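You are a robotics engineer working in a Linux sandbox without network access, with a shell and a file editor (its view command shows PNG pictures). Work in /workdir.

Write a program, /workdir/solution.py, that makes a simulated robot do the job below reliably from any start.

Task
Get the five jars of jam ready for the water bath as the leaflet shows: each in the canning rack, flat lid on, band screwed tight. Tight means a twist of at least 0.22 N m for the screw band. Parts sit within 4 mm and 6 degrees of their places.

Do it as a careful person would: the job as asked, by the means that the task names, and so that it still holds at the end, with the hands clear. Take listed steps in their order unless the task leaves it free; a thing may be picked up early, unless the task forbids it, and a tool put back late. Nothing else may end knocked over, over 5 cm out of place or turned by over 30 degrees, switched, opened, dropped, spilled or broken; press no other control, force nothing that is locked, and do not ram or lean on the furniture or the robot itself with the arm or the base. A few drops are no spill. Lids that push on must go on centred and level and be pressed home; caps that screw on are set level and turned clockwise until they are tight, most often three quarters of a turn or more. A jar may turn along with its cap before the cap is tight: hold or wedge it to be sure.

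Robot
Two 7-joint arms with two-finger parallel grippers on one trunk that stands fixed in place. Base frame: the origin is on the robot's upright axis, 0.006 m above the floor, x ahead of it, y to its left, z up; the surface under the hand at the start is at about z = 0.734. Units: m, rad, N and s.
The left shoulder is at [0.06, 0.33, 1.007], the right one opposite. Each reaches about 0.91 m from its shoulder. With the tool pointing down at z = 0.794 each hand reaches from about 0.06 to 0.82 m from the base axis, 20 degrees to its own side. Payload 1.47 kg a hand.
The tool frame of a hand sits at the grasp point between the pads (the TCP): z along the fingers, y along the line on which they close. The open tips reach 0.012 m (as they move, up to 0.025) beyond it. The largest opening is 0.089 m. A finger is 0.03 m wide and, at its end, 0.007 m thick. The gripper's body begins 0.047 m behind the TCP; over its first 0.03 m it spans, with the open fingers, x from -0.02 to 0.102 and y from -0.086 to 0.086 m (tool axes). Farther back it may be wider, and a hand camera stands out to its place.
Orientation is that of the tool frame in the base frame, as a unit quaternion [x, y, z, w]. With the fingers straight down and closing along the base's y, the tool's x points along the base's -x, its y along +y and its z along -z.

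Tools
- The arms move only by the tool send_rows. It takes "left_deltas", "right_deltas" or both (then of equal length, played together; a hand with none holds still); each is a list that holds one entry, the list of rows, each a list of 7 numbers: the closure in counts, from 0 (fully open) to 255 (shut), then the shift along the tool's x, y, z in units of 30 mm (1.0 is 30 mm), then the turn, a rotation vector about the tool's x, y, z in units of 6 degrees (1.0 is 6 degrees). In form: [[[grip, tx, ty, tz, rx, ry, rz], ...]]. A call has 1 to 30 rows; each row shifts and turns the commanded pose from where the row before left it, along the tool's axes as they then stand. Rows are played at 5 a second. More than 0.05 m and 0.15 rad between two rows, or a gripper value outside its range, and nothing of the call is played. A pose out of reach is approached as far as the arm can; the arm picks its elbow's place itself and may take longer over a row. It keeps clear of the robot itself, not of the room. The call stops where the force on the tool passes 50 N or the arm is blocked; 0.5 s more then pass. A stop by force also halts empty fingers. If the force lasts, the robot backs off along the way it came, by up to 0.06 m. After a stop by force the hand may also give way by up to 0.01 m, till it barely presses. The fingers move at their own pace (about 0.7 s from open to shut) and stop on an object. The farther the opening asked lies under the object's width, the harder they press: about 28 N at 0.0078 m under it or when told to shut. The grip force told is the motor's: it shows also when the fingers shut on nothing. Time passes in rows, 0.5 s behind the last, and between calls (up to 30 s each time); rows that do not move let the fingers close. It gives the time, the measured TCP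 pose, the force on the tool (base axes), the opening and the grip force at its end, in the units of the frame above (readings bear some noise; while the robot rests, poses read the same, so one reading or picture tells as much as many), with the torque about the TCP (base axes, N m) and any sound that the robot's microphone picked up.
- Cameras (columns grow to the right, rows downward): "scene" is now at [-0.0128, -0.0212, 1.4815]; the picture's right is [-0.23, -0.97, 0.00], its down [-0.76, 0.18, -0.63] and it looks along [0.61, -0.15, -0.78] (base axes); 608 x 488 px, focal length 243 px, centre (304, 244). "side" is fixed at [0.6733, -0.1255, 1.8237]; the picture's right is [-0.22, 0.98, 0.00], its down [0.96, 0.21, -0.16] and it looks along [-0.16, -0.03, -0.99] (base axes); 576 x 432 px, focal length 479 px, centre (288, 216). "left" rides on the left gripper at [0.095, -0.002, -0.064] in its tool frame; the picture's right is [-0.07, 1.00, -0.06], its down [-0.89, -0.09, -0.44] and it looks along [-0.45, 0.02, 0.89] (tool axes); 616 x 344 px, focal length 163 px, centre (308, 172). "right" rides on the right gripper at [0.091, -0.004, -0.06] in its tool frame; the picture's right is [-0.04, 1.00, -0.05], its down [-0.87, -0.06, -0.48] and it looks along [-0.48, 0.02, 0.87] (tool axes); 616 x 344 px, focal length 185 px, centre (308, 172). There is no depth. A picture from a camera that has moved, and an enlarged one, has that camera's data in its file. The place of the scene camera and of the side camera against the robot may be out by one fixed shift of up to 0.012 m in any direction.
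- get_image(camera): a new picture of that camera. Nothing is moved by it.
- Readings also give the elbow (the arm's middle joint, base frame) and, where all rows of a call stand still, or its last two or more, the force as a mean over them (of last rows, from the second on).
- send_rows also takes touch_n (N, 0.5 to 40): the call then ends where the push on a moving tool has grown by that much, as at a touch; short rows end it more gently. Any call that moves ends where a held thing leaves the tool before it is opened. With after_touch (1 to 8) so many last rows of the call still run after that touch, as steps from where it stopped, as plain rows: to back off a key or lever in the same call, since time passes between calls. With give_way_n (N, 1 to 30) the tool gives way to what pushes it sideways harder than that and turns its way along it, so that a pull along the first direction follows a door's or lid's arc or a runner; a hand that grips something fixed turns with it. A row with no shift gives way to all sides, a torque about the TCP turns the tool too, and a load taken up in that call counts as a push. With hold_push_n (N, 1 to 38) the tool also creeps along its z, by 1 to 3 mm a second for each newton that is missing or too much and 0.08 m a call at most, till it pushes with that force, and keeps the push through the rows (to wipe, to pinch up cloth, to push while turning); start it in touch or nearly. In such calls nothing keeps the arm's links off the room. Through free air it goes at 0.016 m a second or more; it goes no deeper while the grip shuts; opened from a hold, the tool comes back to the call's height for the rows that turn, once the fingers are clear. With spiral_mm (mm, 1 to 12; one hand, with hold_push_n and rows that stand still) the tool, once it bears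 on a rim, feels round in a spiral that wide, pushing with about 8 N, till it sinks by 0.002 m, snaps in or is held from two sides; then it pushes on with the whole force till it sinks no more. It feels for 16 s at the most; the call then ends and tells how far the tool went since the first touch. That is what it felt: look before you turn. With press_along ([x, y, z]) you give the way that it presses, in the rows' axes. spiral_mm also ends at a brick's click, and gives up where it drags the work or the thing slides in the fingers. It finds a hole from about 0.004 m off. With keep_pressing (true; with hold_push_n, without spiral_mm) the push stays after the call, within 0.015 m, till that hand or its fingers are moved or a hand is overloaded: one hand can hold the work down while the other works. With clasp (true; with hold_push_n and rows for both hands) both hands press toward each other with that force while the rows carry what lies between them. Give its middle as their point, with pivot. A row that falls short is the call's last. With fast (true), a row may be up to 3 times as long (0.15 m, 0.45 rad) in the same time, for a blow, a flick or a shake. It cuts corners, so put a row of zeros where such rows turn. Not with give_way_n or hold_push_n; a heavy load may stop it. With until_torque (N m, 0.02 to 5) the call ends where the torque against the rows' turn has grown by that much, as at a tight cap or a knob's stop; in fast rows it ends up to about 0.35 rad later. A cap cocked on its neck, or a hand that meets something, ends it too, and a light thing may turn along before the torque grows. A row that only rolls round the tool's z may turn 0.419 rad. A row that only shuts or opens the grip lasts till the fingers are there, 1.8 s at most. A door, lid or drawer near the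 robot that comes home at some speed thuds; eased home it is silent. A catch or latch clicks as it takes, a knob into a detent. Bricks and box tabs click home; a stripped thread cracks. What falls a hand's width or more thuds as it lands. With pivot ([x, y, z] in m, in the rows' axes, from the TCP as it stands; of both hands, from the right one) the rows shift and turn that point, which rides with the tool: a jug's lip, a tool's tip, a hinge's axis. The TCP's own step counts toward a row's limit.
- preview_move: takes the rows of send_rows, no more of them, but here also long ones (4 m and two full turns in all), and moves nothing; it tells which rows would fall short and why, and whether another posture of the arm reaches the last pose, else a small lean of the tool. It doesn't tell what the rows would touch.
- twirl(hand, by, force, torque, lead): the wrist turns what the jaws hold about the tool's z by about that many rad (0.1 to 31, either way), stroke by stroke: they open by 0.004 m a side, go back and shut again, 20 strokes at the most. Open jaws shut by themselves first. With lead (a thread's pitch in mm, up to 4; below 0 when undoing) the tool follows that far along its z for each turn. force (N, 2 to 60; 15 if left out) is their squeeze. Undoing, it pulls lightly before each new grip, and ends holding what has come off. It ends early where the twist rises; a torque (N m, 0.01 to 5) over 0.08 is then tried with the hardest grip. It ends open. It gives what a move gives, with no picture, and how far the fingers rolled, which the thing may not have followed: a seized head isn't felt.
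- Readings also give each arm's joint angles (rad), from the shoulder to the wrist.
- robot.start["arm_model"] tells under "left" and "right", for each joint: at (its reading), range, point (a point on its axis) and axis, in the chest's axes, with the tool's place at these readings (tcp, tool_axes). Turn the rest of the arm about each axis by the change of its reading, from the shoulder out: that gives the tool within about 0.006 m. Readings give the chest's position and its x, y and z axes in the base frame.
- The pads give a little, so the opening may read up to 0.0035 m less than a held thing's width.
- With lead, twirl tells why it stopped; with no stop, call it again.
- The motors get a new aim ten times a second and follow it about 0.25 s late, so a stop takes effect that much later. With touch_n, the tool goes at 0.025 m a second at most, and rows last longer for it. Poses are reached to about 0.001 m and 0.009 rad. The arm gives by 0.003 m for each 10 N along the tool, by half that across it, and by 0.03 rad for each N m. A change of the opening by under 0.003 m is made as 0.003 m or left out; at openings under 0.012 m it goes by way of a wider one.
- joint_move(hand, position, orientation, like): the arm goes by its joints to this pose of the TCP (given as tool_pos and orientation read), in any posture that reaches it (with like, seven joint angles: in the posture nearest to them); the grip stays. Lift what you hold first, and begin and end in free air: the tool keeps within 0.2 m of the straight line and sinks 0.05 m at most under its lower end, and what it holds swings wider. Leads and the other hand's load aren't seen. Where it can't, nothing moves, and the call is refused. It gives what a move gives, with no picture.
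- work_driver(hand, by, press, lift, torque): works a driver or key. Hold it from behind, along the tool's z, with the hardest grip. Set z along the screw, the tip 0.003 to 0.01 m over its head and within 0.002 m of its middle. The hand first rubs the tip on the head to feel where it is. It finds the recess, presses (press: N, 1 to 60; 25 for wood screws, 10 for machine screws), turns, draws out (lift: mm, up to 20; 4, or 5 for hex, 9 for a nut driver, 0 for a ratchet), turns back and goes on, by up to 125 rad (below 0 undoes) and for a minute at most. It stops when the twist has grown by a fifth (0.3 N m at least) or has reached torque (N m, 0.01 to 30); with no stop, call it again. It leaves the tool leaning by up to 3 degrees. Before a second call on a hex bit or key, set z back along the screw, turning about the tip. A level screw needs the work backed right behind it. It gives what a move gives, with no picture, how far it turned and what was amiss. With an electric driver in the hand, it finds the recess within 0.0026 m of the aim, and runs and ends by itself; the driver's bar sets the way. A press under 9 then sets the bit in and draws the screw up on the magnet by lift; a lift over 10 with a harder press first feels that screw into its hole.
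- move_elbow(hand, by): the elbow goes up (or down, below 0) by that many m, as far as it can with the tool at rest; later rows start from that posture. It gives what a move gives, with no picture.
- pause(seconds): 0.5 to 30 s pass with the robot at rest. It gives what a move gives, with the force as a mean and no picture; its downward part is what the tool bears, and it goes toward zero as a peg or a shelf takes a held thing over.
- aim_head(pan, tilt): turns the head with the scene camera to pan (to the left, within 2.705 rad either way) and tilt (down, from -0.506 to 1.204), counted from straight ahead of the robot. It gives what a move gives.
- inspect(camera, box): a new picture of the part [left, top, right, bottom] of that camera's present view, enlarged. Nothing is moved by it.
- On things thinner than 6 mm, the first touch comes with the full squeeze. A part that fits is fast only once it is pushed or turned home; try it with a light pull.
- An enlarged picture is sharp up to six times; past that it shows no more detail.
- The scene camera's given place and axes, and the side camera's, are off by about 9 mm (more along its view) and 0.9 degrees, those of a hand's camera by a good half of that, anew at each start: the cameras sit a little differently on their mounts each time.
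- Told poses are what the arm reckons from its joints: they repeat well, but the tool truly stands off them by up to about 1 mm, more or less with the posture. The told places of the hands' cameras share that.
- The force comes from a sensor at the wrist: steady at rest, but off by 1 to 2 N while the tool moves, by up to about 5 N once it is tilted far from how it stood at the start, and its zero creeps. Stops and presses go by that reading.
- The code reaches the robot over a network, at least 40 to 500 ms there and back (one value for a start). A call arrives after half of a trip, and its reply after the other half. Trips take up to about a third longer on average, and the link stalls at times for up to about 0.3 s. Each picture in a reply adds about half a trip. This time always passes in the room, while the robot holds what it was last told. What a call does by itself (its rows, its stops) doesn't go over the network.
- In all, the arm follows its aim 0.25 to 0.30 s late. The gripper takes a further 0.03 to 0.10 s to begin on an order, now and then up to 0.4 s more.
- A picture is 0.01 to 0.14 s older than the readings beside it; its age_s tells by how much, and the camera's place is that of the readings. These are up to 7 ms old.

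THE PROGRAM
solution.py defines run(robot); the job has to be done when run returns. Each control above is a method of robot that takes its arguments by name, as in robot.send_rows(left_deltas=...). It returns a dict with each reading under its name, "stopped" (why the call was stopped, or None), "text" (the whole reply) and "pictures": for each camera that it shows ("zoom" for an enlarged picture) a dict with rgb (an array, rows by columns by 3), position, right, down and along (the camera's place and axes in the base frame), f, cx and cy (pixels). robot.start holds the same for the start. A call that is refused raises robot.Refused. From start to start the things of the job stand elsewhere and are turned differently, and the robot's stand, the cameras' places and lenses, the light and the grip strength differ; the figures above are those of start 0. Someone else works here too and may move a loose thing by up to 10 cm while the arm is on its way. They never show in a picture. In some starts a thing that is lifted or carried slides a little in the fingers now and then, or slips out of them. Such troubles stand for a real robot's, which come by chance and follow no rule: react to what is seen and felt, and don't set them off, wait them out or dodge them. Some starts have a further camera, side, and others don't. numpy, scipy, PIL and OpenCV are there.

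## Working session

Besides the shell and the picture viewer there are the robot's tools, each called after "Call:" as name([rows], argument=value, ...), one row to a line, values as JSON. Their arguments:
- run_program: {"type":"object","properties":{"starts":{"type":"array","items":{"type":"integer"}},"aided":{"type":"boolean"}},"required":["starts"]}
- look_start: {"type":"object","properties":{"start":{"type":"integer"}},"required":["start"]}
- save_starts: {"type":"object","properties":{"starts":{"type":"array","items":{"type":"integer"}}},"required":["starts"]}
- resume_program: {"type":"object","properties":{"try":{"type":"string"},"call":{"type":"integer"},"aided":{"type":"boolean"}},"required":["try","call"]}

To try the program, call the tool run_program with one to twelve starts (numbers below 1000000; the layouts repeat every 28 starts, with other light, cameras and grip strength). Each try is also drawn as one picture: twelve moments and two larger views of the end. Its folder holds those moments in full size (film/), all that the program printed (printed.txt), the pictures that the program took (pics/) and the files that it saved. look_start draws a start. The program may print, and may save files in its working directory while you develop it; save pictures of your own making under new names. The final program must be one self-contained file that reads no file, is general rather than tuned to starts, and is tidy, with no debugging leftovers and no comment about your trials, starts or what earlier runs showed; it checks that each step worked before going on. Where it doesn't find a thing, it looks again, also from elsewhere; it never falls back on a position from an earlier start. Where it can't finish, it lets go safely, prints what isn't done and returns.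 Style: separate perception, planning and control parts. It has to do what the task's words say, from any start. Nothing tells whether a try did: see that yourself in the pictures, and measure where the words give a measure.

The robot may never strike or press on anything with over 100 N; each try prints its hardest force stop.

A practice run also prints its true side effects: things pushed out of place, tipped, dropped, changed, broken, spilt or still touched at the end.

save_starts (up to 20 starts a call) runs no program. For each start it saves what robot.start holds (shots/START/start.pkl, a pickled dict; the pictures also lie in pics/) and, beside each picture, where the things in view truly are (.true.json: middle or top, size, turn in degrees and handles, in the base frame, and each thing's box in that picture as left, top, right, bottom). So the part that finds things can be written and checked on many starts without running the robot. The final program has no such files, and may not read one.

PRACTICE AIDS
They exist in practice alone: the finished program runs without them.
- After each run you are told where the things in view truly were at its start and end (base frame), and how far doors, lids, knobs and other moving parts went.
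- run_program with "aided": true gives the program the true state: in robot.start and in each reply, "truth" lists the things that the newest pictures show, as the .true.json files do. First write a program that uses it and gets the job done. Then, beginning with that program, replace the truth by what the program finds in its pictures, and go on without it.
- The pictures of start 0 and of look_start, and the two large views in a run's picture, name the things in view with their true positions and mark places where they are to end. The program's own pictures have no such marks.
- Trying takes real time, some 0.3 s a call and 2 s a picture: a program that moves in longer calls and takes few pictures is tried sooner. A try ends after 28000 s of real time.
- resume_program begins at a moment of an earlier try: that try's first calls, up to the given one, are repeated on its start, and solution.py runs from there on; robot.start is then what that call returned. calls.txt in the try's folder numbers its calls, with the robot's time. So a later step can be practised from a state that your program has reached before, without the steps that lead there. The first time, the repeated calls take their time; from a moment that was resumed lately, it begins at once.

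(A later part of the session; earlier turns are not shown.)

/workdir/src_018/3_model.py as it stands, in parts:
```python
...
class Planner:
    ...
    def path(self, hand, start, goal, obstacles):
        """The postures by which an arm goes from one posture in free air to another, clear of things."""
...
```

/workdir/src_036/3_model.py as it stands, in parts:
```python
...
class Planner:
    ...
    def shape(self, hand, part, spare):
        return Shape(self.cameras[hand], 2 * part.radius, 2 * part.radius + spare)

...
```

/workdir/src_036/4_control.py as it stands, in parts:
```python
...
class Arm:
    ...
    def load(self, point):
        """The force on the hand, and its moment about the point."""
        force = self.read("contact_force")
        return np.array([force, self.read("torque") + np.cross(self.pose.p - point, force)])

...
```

View /workdir/runs/036_start27/film.png

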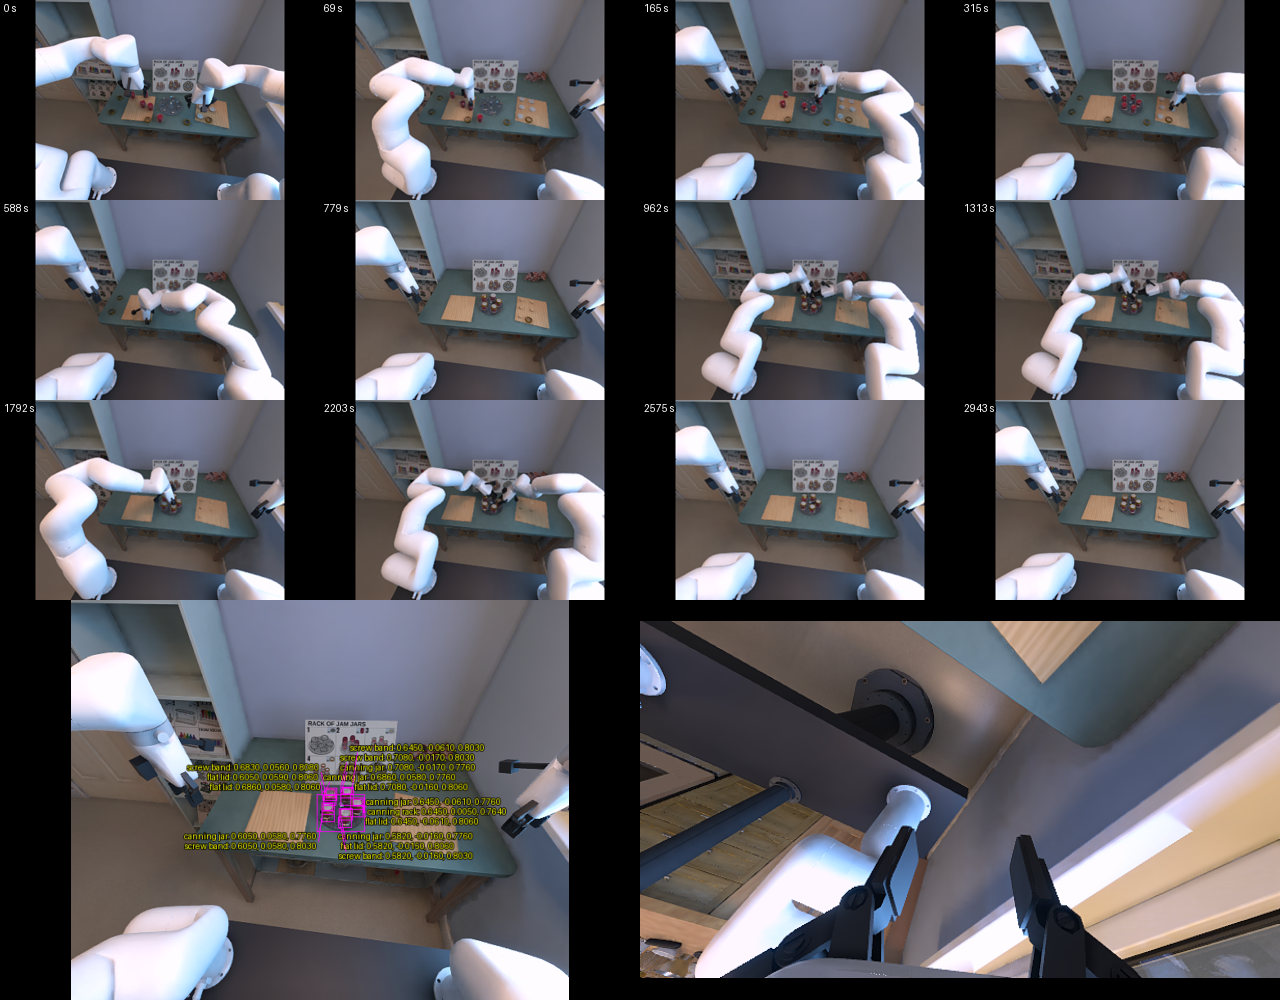

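View /workdir/runs/036_start23/film.png

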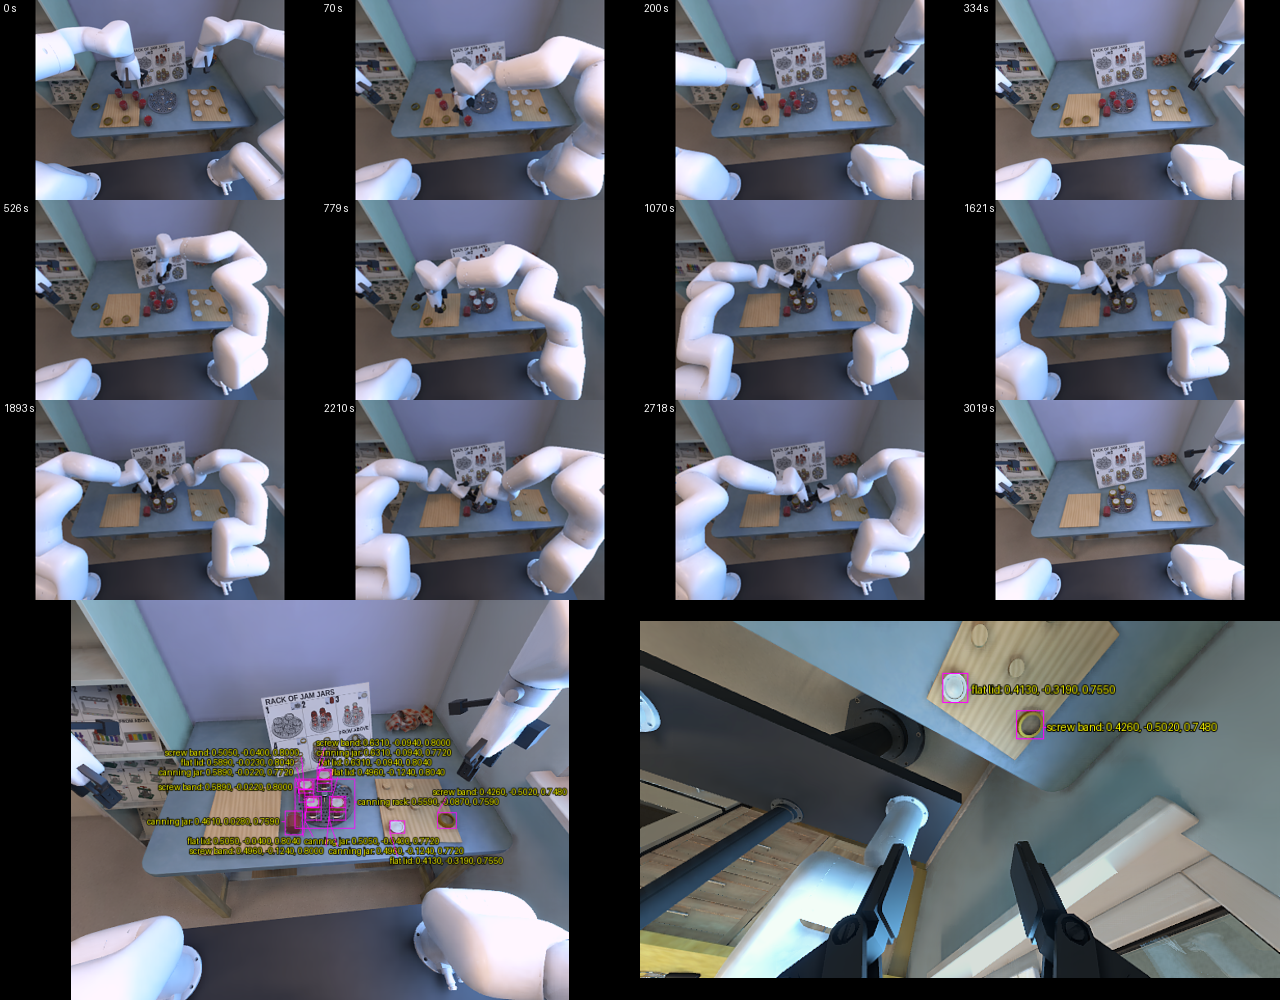

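View /workdir/runs/036_start19/film.png

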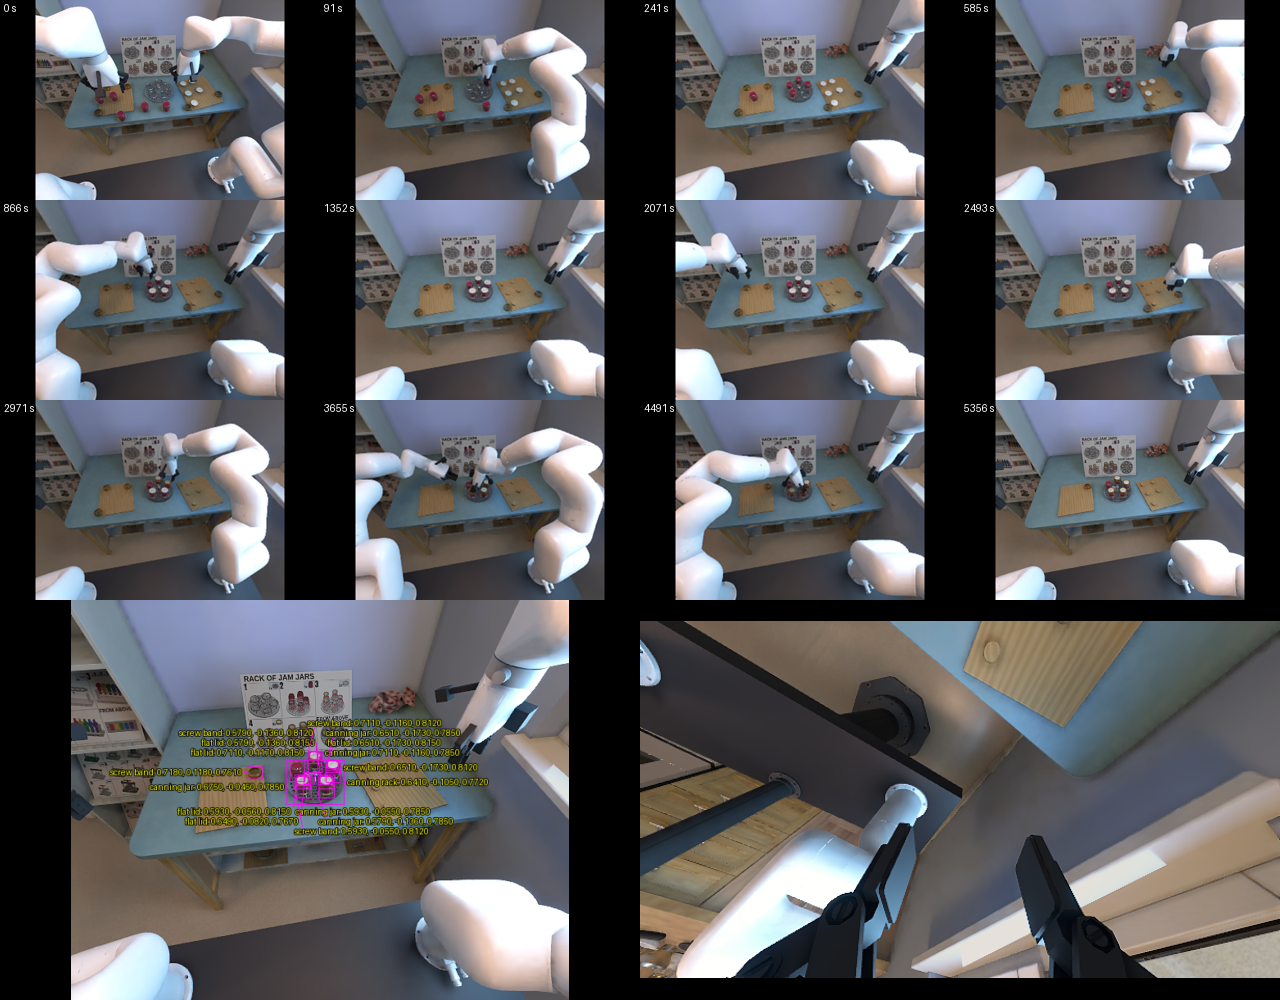

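```bash
cd /workdir && ls runs/036_start27/pics | grep png | tr '\n' ' ' | fold -w 200; cat runs/036_start27/pics/$(ls runs/036_start27/pics | grep json | sed -n 100p); sed -n 700,720p runs/036_start27/calls.txt
```

```text
000_left.png 000_right.png 000_scene.png 000_side.png 004_zoom.png 005_zoom.png 006_zoom.png 007_scene.png 009_zoom.png 012_zoom.png 015_zoom.png 019_zoom.png 021_zoom.png 025_zoom.png 027_zoom.png 03
1_zoom.png 035_zoom.png 037_zoom.png 040_zoom.png 041_zoom.png 042_scene.png 043_zoom.png 044_zoom.png 045_zoom.png 046_zoom.png 047_zoom.png 048_zoom.png 049_zoom.png 053_zoom.png 056_zoom.png 059_zo
om.png 064_zoom.png 068_zoom.png 070_zoom.png 071_zoom.png 076_zoom.png 081_zoom.png 085_zoom.png 087_zoom.png 091_zoom.png 096_zoom.png 099_zoom.png 102_zoom.png 103_zoom.png 1066_zoom.png 107_zoom.p
ng 1128_zoom.png 112_zoom.png 117_zoom.png 1193_zoom.png 119_zoom.png 123_zoom.png 1263_zoom.png 126_zoom.png 1271_zoom.png 130_zoom.png 132_zoom.png 1339_zoom.png 133_zoom.png 137_zoom.png 1406_zoom.
png 143_zoom.png 1471_zoom.png 150_zoom.png 1543_zoom.png 1550_zoom.png 157_zoom.png 1615_zoom.png 164_zoom.png 1681_zoom.png 169_zoom.png 1745_zoom.png 176_zoom.png 180_zoom.png 1817_zoom.png 1818_zo
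om.png 1819_zoom.png 1820_zoom.png 1828_zoom.png 183_zoom.png 186_zoom.png 1898_zoom.png 1905_zoom.png 190_zoom.png 1912_zoom.png 194_zoom.png 196_zoom.png 197_zoom.png 1982_zoom.png 1988_zoom.png 199
5_zoom.png 1998_zoom.png 2002_zoom.png 2011_zoom.png 2013_zoom.png 2016_zoom.png 201_zoom.png 2025_zoom.png 2027_zoom.png 2030_zoom.png 2039_zoom.png 2042_zoom.png 2044_zoom.png 2047_zoom.png 2049_zoo
m.png 2051_zoom.png 2053_zoom.png 2055_zoom.png 2057_zoom.png 2059_zoom.png 208_zoom.png 212_zoom.png 214_zoom.png 217_zoom.png 220_zoom.png 224_zoom.png 226_zoom.png 227_zoom.png 231_zoom.png 238_zoo
m.png 240_zoom.png 241_scene.png 242_zoom.png 243_zoom.png 246_zoom.png 248_zoom.png 252_zoom.png 255_zoom.png 258_zoom.png 260_zoom.png 261_zoom.png 266_zoom.png 271_zoom.png 274_zoom.png 276_zoom.pn
g 280_zoom.png 284_zoom.png 287_zoom.png 289_zoom.png 290_zoom.png 294_zoom.png 300_zoom.png 303_zoom.png 305_zoom.png 308_zoom.png 311_zoom.png 315_zoom.png 317_zoom.png 318_zoom.png 322_zoom.png 328
_zoom.png 332_zoom.png 334_zoom.png 337_zoom.png 341_zoom.png 344_zoom.png 346_zoom.png 347_zoom.png 351_zoom.png 355_zoom.png 358_zoom.png 360_zoom.png 364_zoom.png 368_zoom.png 371_zoom.png 373_zoom
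.png 374_zoom.png 378_zoom.png 385_zoom.png 387_zoom.png 389_zoom.png 391_zoom.png 392_scene.png 393_zoom.png 394_zoom.png 397_zoom.png 399_zoom.png 402_zoom.png 406_zoom.png 409_zoom.png 412_zoom.png
 413_zoom.png 417_zoom.png 428_zoom.png 436_zoom.png 439_zoom.png 441_zoom.png 444_zoom.png 449_zoom.png 452_zoom.png 454_zoom.png 455_zoom.png 459_zoom.png 472_zoom.png 480_zoom.png 484_zoom.png 486_
zoom.png 490_zoom.png 494_zoom.png 497_zoom.png 499_zoom.png 500_zoom.png 504_zoom.png 516_zoom.png 524_zoom.png 527_zoom.png 529_zoom.png 533_zoom.png 536_zoom.png 539_zoom.png 541_zoom.png 542_zoom.
png 546_zoom.png 555_zoom.png 561_zoom.png 562_scene.png 563_zoom.png 564_zoom.png 567_zoom.png 569_zoom.png 572_zoom.png 575_zoom.png 578_zoom.png 580_zoom.png 581_zoom.png 585_zoom.png 597_zoom.png 
608_zoom.png 619_zoom.png 631_zoom.png 639_zoom.png 641_zoom.png 648_zoom.png 736_zoom.png 805_zoom.png 873_zoom.png 944_zoom.png 949_zoom.png 961_zoom.png 968_zoom.png {"position": [0.4895, -0.0168, 0.9092], "right": [-0.0237, 0.9964, -0.0823], "down": [0.853, 0.0631, 0.5181], "along": [0.5214, -0.0579, -0.8513], "f": 526.3, "cx": 280.5, "cy": 118.5, "age_s": 0.035}700 1060.5 s send_rows
701 1061.4 s send_rows
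702 1062.4 s send_rows
703 1063.9 s send_rows
704 1065.3 s send_rows
705 1066.7 s send_rows
706 1068.2 s send_rows
707 1069.2 s send_rows
708 1070.5 s send_rows
709 1071.5 s send_rows
710 1073.0 s send_rows
711 1074.4 s send_rows
712 1075.8 s send_rows
713 1077.2 s send_rows
714 1079.0 s send_rows
715 1080.4 s send_rows
716 1081.4 s send_rows
717 1082.9 s send_rows
718 1084.3 s send_rows
719 1085.7 s send_rows
720 1087.0 s send_rows
```

```bash
cd /workdir && cat src/1_views.py | sed -n 1,110p; cat src/2_parts.py
```

```text
# =============================================================================
# Perception: pictures
# =============================================================================

@dataclass
class View:
    """A picture with its camera: the pose's axes are right, down and along."""
    camera: str
    rgb: np.ndarray
    pose: Pose
    f: float
    centre: np.ndarray

    @classmethod
    def of(cls, camera, picture):
        axes = np.array([picture["right"], picture["down"], picture["along"]], float).T
        pose = Pose(np.array(picture["position"], float), Rotation.from_matrix(axes).as_matrix())
        centre = np.array([picture["cx"], picture["cy"]], float) - 0.5
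        return cls(camera, np.ascontiguousarray(picture["rgb"]), pose, float(picture["f"]), centre)

    @property
    def size(self):
        return np.array(self.rgb.shape[1::-1])

    def corrected(self, error):
        """This view with a mounting error (shift and turn in camera axes) taken out."""
        return replace(self, pose=self.pose @ Pose(error[:3], turn(error[3:])))

    def project(self, points):
        local = (np.asarray(points) - self.pose.p) @ self.pose.R
        return self.centre + self.f * local[..., :2] / np.maximum(local[..., 2:], 1e-3)

    def shows(self, pixels, border=2):
        return ((pixels >= border) & (pixels < self.size - 1 - border)).all(-1)

    def on_plane(self, pixels, z):
        local = (np.asarray(pixels, float) - self.centre) / self.f
        rays = local @ self.pose.R[:, :2].T + self.pose.R[:, 2]
        return self.pose.p + rays * (z - self.pose.p[2]) / np.minimum(rays[..., 2:], -1e-3)

    def pixel_size(self, point):
        return float((point - self.pose.p) @ self.pose.R[:, 2]) / self.f

    def aimed(self, point, half, step):
        """The same view turned to the point and cut to a square, one step a pixel there."""
        local = self.pose.inverse().apply(point)
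        middle = int(half / step)
        aimed = View(self.camera, self.rgb, Pose(self.pose.p, self.pose.R @ tilt_to(unit(local))),
                     np.linalg.norm(local) / step, np.array([middle, middle], float))
        steps = np.arange(-middle, middle + 1) / aimed.f
        rays = np.dstack([*np.meshgrid(steps, steps), np.ones((len(steps),) * 2)])
        blur = np.clip(0.4 * step / max(self.pixel_size(point), 1e-6), 0.3, 3.0)
        rgb = sample(cv2.GaussianBlur(self.rgb, (0, 0), blur), self.project(aimed.pose.apply(rays)))
        return replace(aimed, rgb=rgb)


class Grid:
    """A raster over the table: rows run along x, columns along y."""

    def __init__(self, centre, half, step):
        self.low = np.asarray(centre[:2], float) - half
        self.step = step
        self.shape = tuple(np.broadcast_to(np.round(2 * np.asarray(half) / step), 2).astype(int) + 1)

    def place(self, cells, z=0.0):
        xy = self.low + np.asarray(cells) * self.step
        return np.concatenate([xy, np.full(xy.shape[:-1] + (1,), z)], -1)

    def points(self, z=0.0):
        return self.place(np.stack(np.indices(self.shape), -1), z)

    def cells(self, points):
        cells = np.round((np.asarray(points)[..., :2] - self.low) / self.step).astype(int)
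        cells = np.clip(cells, 0, np.array(self.shape) - 1)
        return cells[..., 0], cells[..., 1]

    def picture(self, view, z):
        """The plane at height z as if seen from above."""
        return sample(view.rgb, view.project(self.points(z)))


def sample(image, pixels):
    """The image at an array of pixel positions (rows by columns by 2)."""
    return cv2.remap(image, np.ascontiguousarray(pixels, np.float32), None, cv2.INTER_LINEAR)


def log_colour(rgb):
    return np.log(rgb.astype(np.float32) + 12.0)


def disc(radius):
    return cv2.getStructuringElement(cv2.MORPH_ELLIPSE, (2 * int(round(radius)) + 1,) * 2)


def peaks(score, spacing, count, least):
    """Cells of the highest maxima that lie at least the spacing apart."""
    score, found = np.array(score, np.float32), []
    while len(found) < count and score.max() > least:
        row, column = np.unravel_index(score.argmax(), score.shape)
        found.append((row, column))
        cv2.circle(score, (int(column), int(row)), int(spacing), float(least) - 1.0, -1)
    return found


# =============================================================================
# Perception: the rack, which also serves to calibrate the cameras
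# =============================================================================

def dark_spots(picture, step):


# =============================================================================
# Perception: jars, lids and bands, by fitting their outlines to edges
# =============================================================================

# Circles that show as edges: radius, depth under the top, and the span of the
# visible arc in half turns from the side that faces the camera.
CIRCLES = {
    "jar": [(0.0216, 0.0, 0.0, 0.35), (0.0237, 0.0, 0.0, 1.0), (0.0222, 0.0, 0.75, 1.0),
            (0.0216, 0.006, 0.45, 1.0), (0.025, 0.006, 0.0, 0.35), (0.0253, 0.0193, 0.0, 0.25),
            (0.0271, 0.0628, 0.0, 0.4)],
    "lid": [(0.0247, 0.0, 0.0, 1.0)],
    "band": [(0.0205, 0.0, 0.0, 1.0), (0.0265, 0.0, 0.0, 1.0), (0.0278, 0.0145, 0.0, 0.35)],
}
JAR_WALL = np.linspace(0.022, 0.058, 10)
LEAST_SCORE = 0.35
CERTAIN_SCORE = {"jar": 0.38, "lid": 0.65, "band": 0.4}
CLEAR_SCORE = {"jar": 0.55, "lid": 0.65, "band": 0.6}


def edge_field(rgb):
    """Edges as vectors of their doubled direction, up to 1 long for strong ones."""
    colour = cv2.GaussianBlur(log_colour(rgb), (0, 0), 0.7)
    colour = 2.0 * colour - colour.mean(2, keepdims=True)
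    gx, gy = cv2.Sobel(colour, -1, 1, 0, scale=0.3), cv2.Sobel(colour, -1, 0, 1, scale=0.3)
    xx, yy, xy = (gx * gx).sum(2), (gy * gy).sum(2), (gx * gy).sum(2)
    return np.dstack([xx - yy, 2 * xy]) / (xx + yy + 0.07)[..., None]


def doubled(normals):
    x, y = normals[..., 0], normals[..., 1]
    return np.stack([x * x - y * y, 2 * x * y], -1)


def outline(part, view):
    """Points on the part's visible edges, their pixels and the edges' normals there."""
    frame = part.frame
    eye = frame.inverse().apply(view.pose.p)
    steps = np.linspace(-1, 1, 48, endpoint=False) + 1 / 48
    points, tangents = [], []
    for radius, depth, start, end in CIRCLES[part.kind]:
        angles = azimuth(eye) + np.pi * steps[(abs(steps) > start) & (abs(steps) < end)]
        points.append(radius * heading(angles) - depth * UP)
        tangents.append(heading(angles + np.pi / 2))
    if part.kind == "jar" and np.hypot(*eye[:2]) > 1.5 * part.radius:
        for way in (-1, 1):
            angle = azimuth(eye) + way * np.arccos(part.radius / np.hypot(*eye[:2]))
            points.append(RADIUS["jar"] * heading(angle) - JAR_WALL[:, None] * UP)
            tangents.append(np.tile(UP, (len(JAR_WALL), 1)))
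    points = frame.apply(part.scale * np.vstack(points))
    pixels = view.project(points)
    along = view.project(points + 1e-4 * np.vstack(tangents) @ frame.R.T) - pixels
    normals = along[:, ::-1] * [1, -1] / np.maximum(np.linalg.norm(along, axis=1, keepdims=True), 1e-9)
    return points, pixels, normals


class Patch:
    """The edges round a part, resampled as a camera aimed at it would see them."""

    def __init__(self, view, part, step, reach=0.008):
        self.step = max(step, view.pixel_size(part.middle))
        self.view = view.aimed(part.middle, np.hypot(part.radius, part.height / 2) * 1.15 + reach, self.step)
        self.edges = edge_field(self.view.rgb)

    def slide(self, part):
        """The part shifted across the view to where its outline fits best."""
        _, pixels, normals = outline(part, self.view)
        cells = np.round(pixels).astype(int)
        corner = cells.min(0)
        template = np.zeros((*(np.ptp(cells, axis=0)[::-1] + 1), 2), np.float32)
        if template.shape[0] > len(self.edges) or template.shape[1] > len(self.edges):
            return replace(part, score=0.0)
        template[tuple((cells - corner).T[::-1])] = doubled(normals) / len(cells)
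        soft = cv2.GaussianBlur(self.edges, (0, 0), 0.7)
        _, score, _, place = cv2.minMaxLoc(cv2.matchTemplate(soft, template, cv2.TM_CCORR))
        top = self.view.on_plane(self.view.project(part.top) + place - corner, part.top[2])
        return replace(part, top=top, score=score)

    def profiles(self, pixels, normals, offsets):
        across = sample(self.edges, pixels[:, None] + offsets[:, None] * normals[:, None])
        return np.einsum("ikc,ic->ik", across, doubled(normals))

    def score(self, part):
        _, pixels, normals = outline(part, self.view)
        return float(self.profiles(pixels, normals, np.zeros(1)).mean())

    def pulls(self, part, width):
        """Weighted linear equations that draw the outline to the nearest edges."""
        points, pixels, normals = outline(part, self.view)
        offsets = np.linspace(-2.5, 2.5, 21) * width
        window = np.exp(-0.5 * (offsets / width) ** 2)
        votes = np.maximum(self.profiles(pixels, normals, offsets), 0) ** 2 * window / window.sum()
        mass = votes.sum(1)
        planes = np.c_[normals, -((pixels - self.view.centre) * normals).sum(1) / self.view.f]
        planes = planes @ self.view.pose.R.T
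        sizes = (points - self.view.pose.p) @ self.view.pose.R[:, 2] / self.view.f
        rows = np.c_[planes, np.cross(points - part.top, planes), sizes * (votes @ offsets) / (mass + 1e-6)]
        weights = np.sqrt(mass / (mass + 0.08) * 30 / len(points)) / self.step
        return rows * weights[:, None]


def slide(patches, part):
    """The part shifted to where its outline fits best; it scores less where the views disagree."""
    fits = [patch.slide(part) for patch in patches]
    top = np.mean([fit.top for fit in fits], 0)
    return replace(part, top=top, score=np.mean([fit.score - 30 * level_distance(fit.top, top) for fit in fits]))


def refine(patches, part, guess, spread, widths):
    """Settle the part on the edges, held to the guess's height and axis by their spreads."""
    for width in np.repeat(widths, 4):
        height = np.r_[UP, 0, 0, 0, guess.top[2] - part.top[2]] / spread[0]
        tilt = np.c_[np.zeros((3, 3)), np.eye(3), np.cross(part.axis, guess.axis)] / spread[1]
        damping = np.c_[np.diag([100, 100, 100, 10, 10, 10]), np.zeros(6)]
        rows = np.vstack([*(patch.pulls(part, width) for patch in patches), height, tilt, damping])
        change = np.linalg.lstsq(rows[:, :6], rows[:, 6], rcond=None)[0]
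        part = replace(part, top=part.top + change[:3], axis=turn(change[3:]) @ part.axis)
    return replace(part, score=float(np.mean([patch.score(part) for patch in patches])))


def tilted(part, tilt, count, depth=0.0):
    """The part tilted to several sides, about a point at that depth under its top."""
    sides = heading(2 * np.pi * np.arange(count) / count) @ tilt_to(part.axis).T
    axes = [turn(side * tilt) @ part.axis for side in sides]
    return [replace(part, top=part.top + depth * (axis - part.axis), axis=axis) for axis in axes]


def best_of(parts, count):
    return sorted(parts, key=lambda part: -part.score)[:count]


def fit_part(views, guess, reach, spread=(0.005, 0.2)):
    """The best fit within reach of the guess, trying heights and tilts as their spreads allow."""
    close = views[0].camera != "scene"
    coarse = [Patch(view, guess, 0.0008, reach) for view in views]
    fine = [Patch(view, guess, 0.0004, reach + 0.005) for view in views]
    tries = [guess] + [part for tilt, count in ((0.11, 6), (0.22, 10), (0.33, 14)) if tilt < 2 * spread[1]
                       for part in tilted(guess, tilt, count)]
    lifts = (0.0, -0.005, 0.005) if close else (0.0,)
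    tries = [slide(coarse, replace(part, top=part.top + UP * lift)) for part in tries for lift in lifts]
    best, = best_of([refine(fine, part, guess, spread, [2.0, 1.2]) for part in tries[:1] + best_of(tries[1:], 5)], 1)
    for _ in range(4 if close else 0):
        ray = unit(best.top - views[0].pose.p)
        tries = [replace(best, top=best.top + ray * shift) for shift in (-0.006, -0.003, 0.0, 0.003, 0.006)]
        tries += tilted(best, 0.07, 4) + tilted(best, 0.04, 4, best.height)
        before, (best,) = best, best_of([refine(fine, part, guess, spread, [1.7, 1.1]) for part in tries], 1)
        if best.score < before.score + 0.01:
            break
    return best


def track_part(view, known, reach):
    """The fit next to where the part is known to be, unless one within reach is clearly better."""
    spread, fine = (0.004, 0.15), [Patch(view, known, 0.0004)]
    starts = (known, Patch(view, known, 0.0008, 0.004).slide(known))
    near, = best_of([refine(fine, start, known, spread, [2.0, 1.2]) for start in starts], 1)
    far = fit_part([view], known, reach, spread)
    return far if far.score > near.score + 0.1 else near


def search_part(views, guesses):
    """The first clear fit near one of the guesses, or else the best one."""
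    fits = []
    for guess in guesses:
        fits.append(fit_part(views, guess, 0.015))
        if fits[-1].score > CLEAR_SCORE[guess.kind]:
            break
    return best_of(fits, 1)[0]


def kind_by_colour(view, part):
    """What the colours of the top's middle and of its margin suggest, or None."""
    radii = np.array([0.005, 0.010, 0.015, 0.019, 0.023]) * part.scale
    points = part.frame.apply(radii[:, None, None] * heading(np.linspace(0, 2 * np.pi, 24, endpoint=False)))
    colours = sample(view.rgb, view.project(points)) + 4.0
    middle, margin = np.median(colours[:3], (0, 1)), np.median(colours[-1], 0)
    if (colours[:4, :, 0] > 1.9 * colours[:4, :, 1]).mean() > 0.2:
        return "jar"
    if np.abs(np.log(middle / margin)).max() < 0.25 and margin[2] > 0.85 * margin[1] > 0.65 * margin[0]:
        return "lid"
    if margin[2] < 0.7 * margin[1] or margin[0] > 215:
        return "band"
    return None


def is_seen(view, part):
    """Whether a fit is to be believed where such a part is expected. A bare jar has a lid's outline."""
    return (part.score > LEAST_SCORE and part.tilt < 0.6 and view.shows(outline(part, view)[1]).mean() > 0.7
            and not (part.kind == "lid" and kind_by_colour(view, part) == "jar"))


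def is_certain(view, part):
    return is_seen(view, part) and part.score > CERTAIN_SCORE[part.kind] and kind_by_colour(view, part) == part.kind


def round_places(view, centre, half, z, radius):
    """Places in the plane at height z that have a round edge of about that radius."""
    grid = Grid(centre, half, 0.0013)
    edges = edge_field(grid.picture(view, z))
    steps = np.arange(-26, 27) * grid.step
    offsets = np.dstack(np.meshgrid(steps, steps))
    distance = np.linalg.norm(offsets, axis=2, keepdims=True) + 1e-9
    ring = np.exp(-0.5 * ((distance - radius) / 0.003) ** 2)
    kernel = (doubled(offsets / distance) * ring / ring.sum()).astype(np.float32)
    roundness = sum(cv2.filter2D(edges[..., c], -1, kernel[..., c]) for c in (0, 1))
    return [grid.place(cell, z) for cell in peaks(roundness, 0.025 / grid.step, 40, 0.08)]


def find_parts(view, like, half, allowed):
    """All parts like the given one within half a square's side of it, best first."""
    found = []
    for place in round_places(view, like.top, half, like.top[2], 0.023 * like.scale):
        guess = replace(like, top=place, axis=UP)
        fresh = all(level_distance(place, part.top) > 0.03 for part in found)
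        if fresh and allowed(place) and kind_by_colour(view, guess) in (like.kind, None):
            part = fit_part([view], guess, 0.008)
            if is_certain(view, part) and all(level_distance(part.top, other.top) > 0.03 for other in found):
                found.append(part)
    return best_of(found, len(found))


# =============================================================================
# Perception: what else stands on the table
# =============================================================================

def find_leaflet(view, rack):
    """The leaflet's frame, at the middle of its white lower edge behind the rack, or None."""
    white = log_colour(view.rgb).min(2)
    origin = np.r_[rack.centre[:2], rack.table]
    distances, contrast, leaflet = np.arange(0.10, 0.35, 0.002), 0.1, None
    for angle in np.radians(np.arange(-40, 41)):
        lines = (origin + distances[:, None, None] * heading(angle)
                 + np.linspace(-0.15, 0.15, 31)[:, None] * heading(angle + np.pi / 2))
        shades = sample(white, view.project(lines))
        steps = np.percentile(shades[5:] - shades[:-5], 30, axis=1)
        if steps.max() > contrast:
            contrast = steps.max()
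            leaflet = Pose(lines[steps.argmax() + 2, 15], about(UP, angle) @ about(Y, LEAFLET_LEAN))
    if leaflet is None:
        return None
    across, width = np.linspace(-0.42, 0.42, 169), round(LEAFLET_SIZE[0] / 0.005)
    sheet = np.dstack(np.broadcast_arrays(0.0, across, np.linspace(0.005, 0.12, 24)[:, None]))
    steps = np.median(np.gradient(sample(white, view.project(leaflet.apply(sheet))), axis=1), axis=0)
    right = ndimage.uniform_filter1d(steps[:-width] - steps[width:], 3).argmax()
    return leaflet.shifted(leaflet.R[:, 1] * across[right + width // 2])


class Ground:
    """The height of the table top and of the wooden boards on it."""

    def __init__(self, view, rack):
        self.grid = Grid(rack.centre, np.array([0.45, 0.75]), 0.002)
        colour = log_colour(self.grid.picture(view, rack.table + BOARD_THICKNESS))
        warmth = cv2.medianBlur(colour[..., 0] - colour[..., 2], 3)
        near = np.abs(self.grid.points()[..., :2] - rack.centre[:2]) < [0.15, 0.5]
        wood = (warmth > np.mean(np.percentile(warmth[near.all(2)], [25, 75]))).astype(np.uint8)
        wood = cv2.morphologyEx(wood, cv2.MORPH_OPEN, disc(7))
        wood = cv2.dilate(ndimage.binary_fill_holes(wood).astype(np.uint8), disc(2))
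        self.heights = rack.table + BOARD_THICKNESS * wood

    def height(self, points):
        return self.heights[self.grid.cells(points)]
```

```bash
cd /workdir && cat > dev/at.py <<'EOF'
"""at.py RUN x y z half from to out : contact sheet of the pictures that show a place"""
import sys,glob,json,os,cv2,numpy as np
run=sys.argv[1]; p=np.array(sys.argv[2:5],float); half=float(sys.argv[5]); a,b=int(sys.argv[6]),int(sys.argv[7])
S=int(sys.argv[9]) if len(sys.argv)>9 else 200
fs=sorted(glob.glob(f'/workdir/runs/{run}/pics/*.png'),key=lambda f:int(os.path.basename(f).split('_')[0]))
tiles=[]
for f in fs:
    n=int(os.path.basename(f).split('_')[0])
    if not a<=n<=b: continue
    c=json.load(open(f[:-3]+'json')); im=cv2.imread(f)
    d=p-c['position']; z=d@c['along']
    if z<0.02: continue
    u,v=c['cx']+c['f']*(d@c['right'])/z,c['cy']+c['f']*(d@c['down'])/z; r=c['f']*half/z
    if not(0.3*r<u<im.shape[1]-0.3*r and 0.3*r<v<im.shape[0]-0.3*r) or r<25: continue
    k=S/2/r; t=cv2.warpAffine(im,np.array([[k,0,S/2-k*u],[0,k,S/2-k*v]]),(S,S),flags=cv2.INTER_CUBIC)
    cv2.putText(t,str(n),(3,14),0,.5,(0,255,255),1); tiles.append(t)
W=max(1,1400//S)
while len(tiles)%W: tiles.append(np.zeros((S,S,3),np.uint8))
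cv2.imwrite(sys.argv[8],np.vstack([np.hstack(tiles[i:i+W]) for i in range(0,len(tiles),W)])); print(len(tiles))
EOF
python dev/at.py 036_start27 0.686 0.055 0.80 0.045 390 2100 /tmp/a.png 200
```

```text
35
```

View /tmp/a.png

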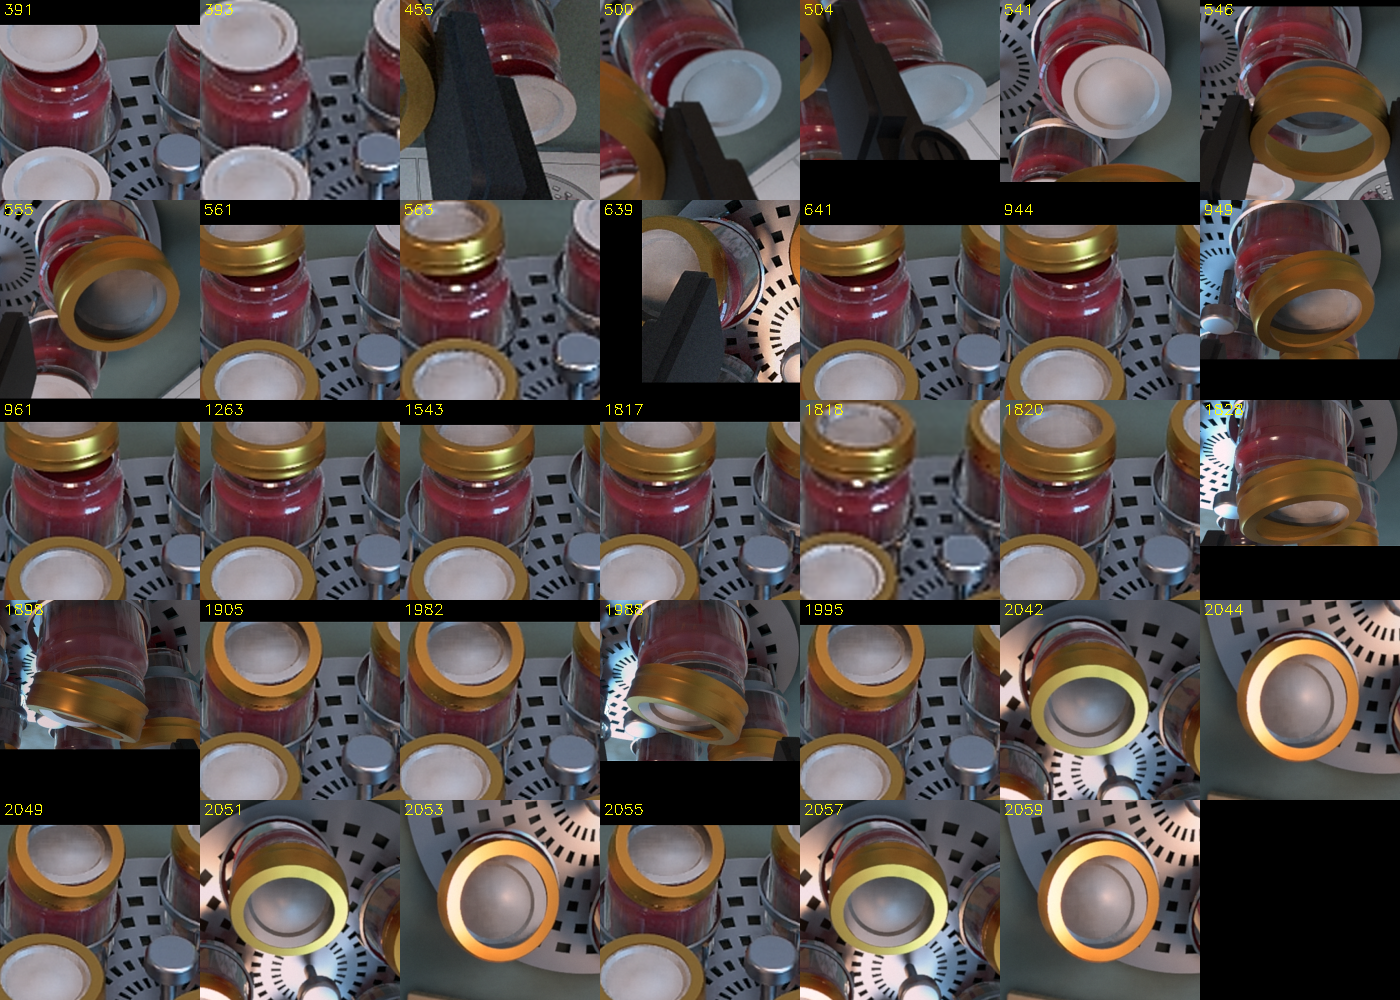

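```bash
cd /workdir && python dev/at.py 036_start27 0.686 0.052 0.805 0.06 225 394 /tmp/a.png 280; awk '$1>=360 && $1<=392' runs/036_start27/calls.txt | tr '\n' ';'
```

```text
15
360 512.9 s send_rows;361 512.9 s inspect;362 514.1 s send_rows;363 515.1 s send_rows;364 517.7 s send_rows;365 517.7 s inspect;366 519.7 s send_rows;367 522.5 s send_rows;368 522.5 s inspect;369 526.7 s joint_move;370 526.7 s inspect;371 526.9 s inspect;372 528.1 s send_rows;373 529.1 s send_rows;374 532.5 s send_rows;375 532.6 s inspect;376 537.5 s send_rows;377 538.8 s send_rows;378 545.4 s send_rows;379 547.8 s send_rows;380 549.3 s send_rows;381 550.6 s send_rows;382 552.0 s joint_move;383 557.3 s joint_move;384 558.7 s joint_move;385 558.7 s inspect;386 559.9 s send_rows;387 560.9 s send_rows;388 562.3 s send_rows;389 563.8 s send_rows;390 567.0 s send_rows;391 568.4 s send_rows;392 570.6 s send_rows;
```

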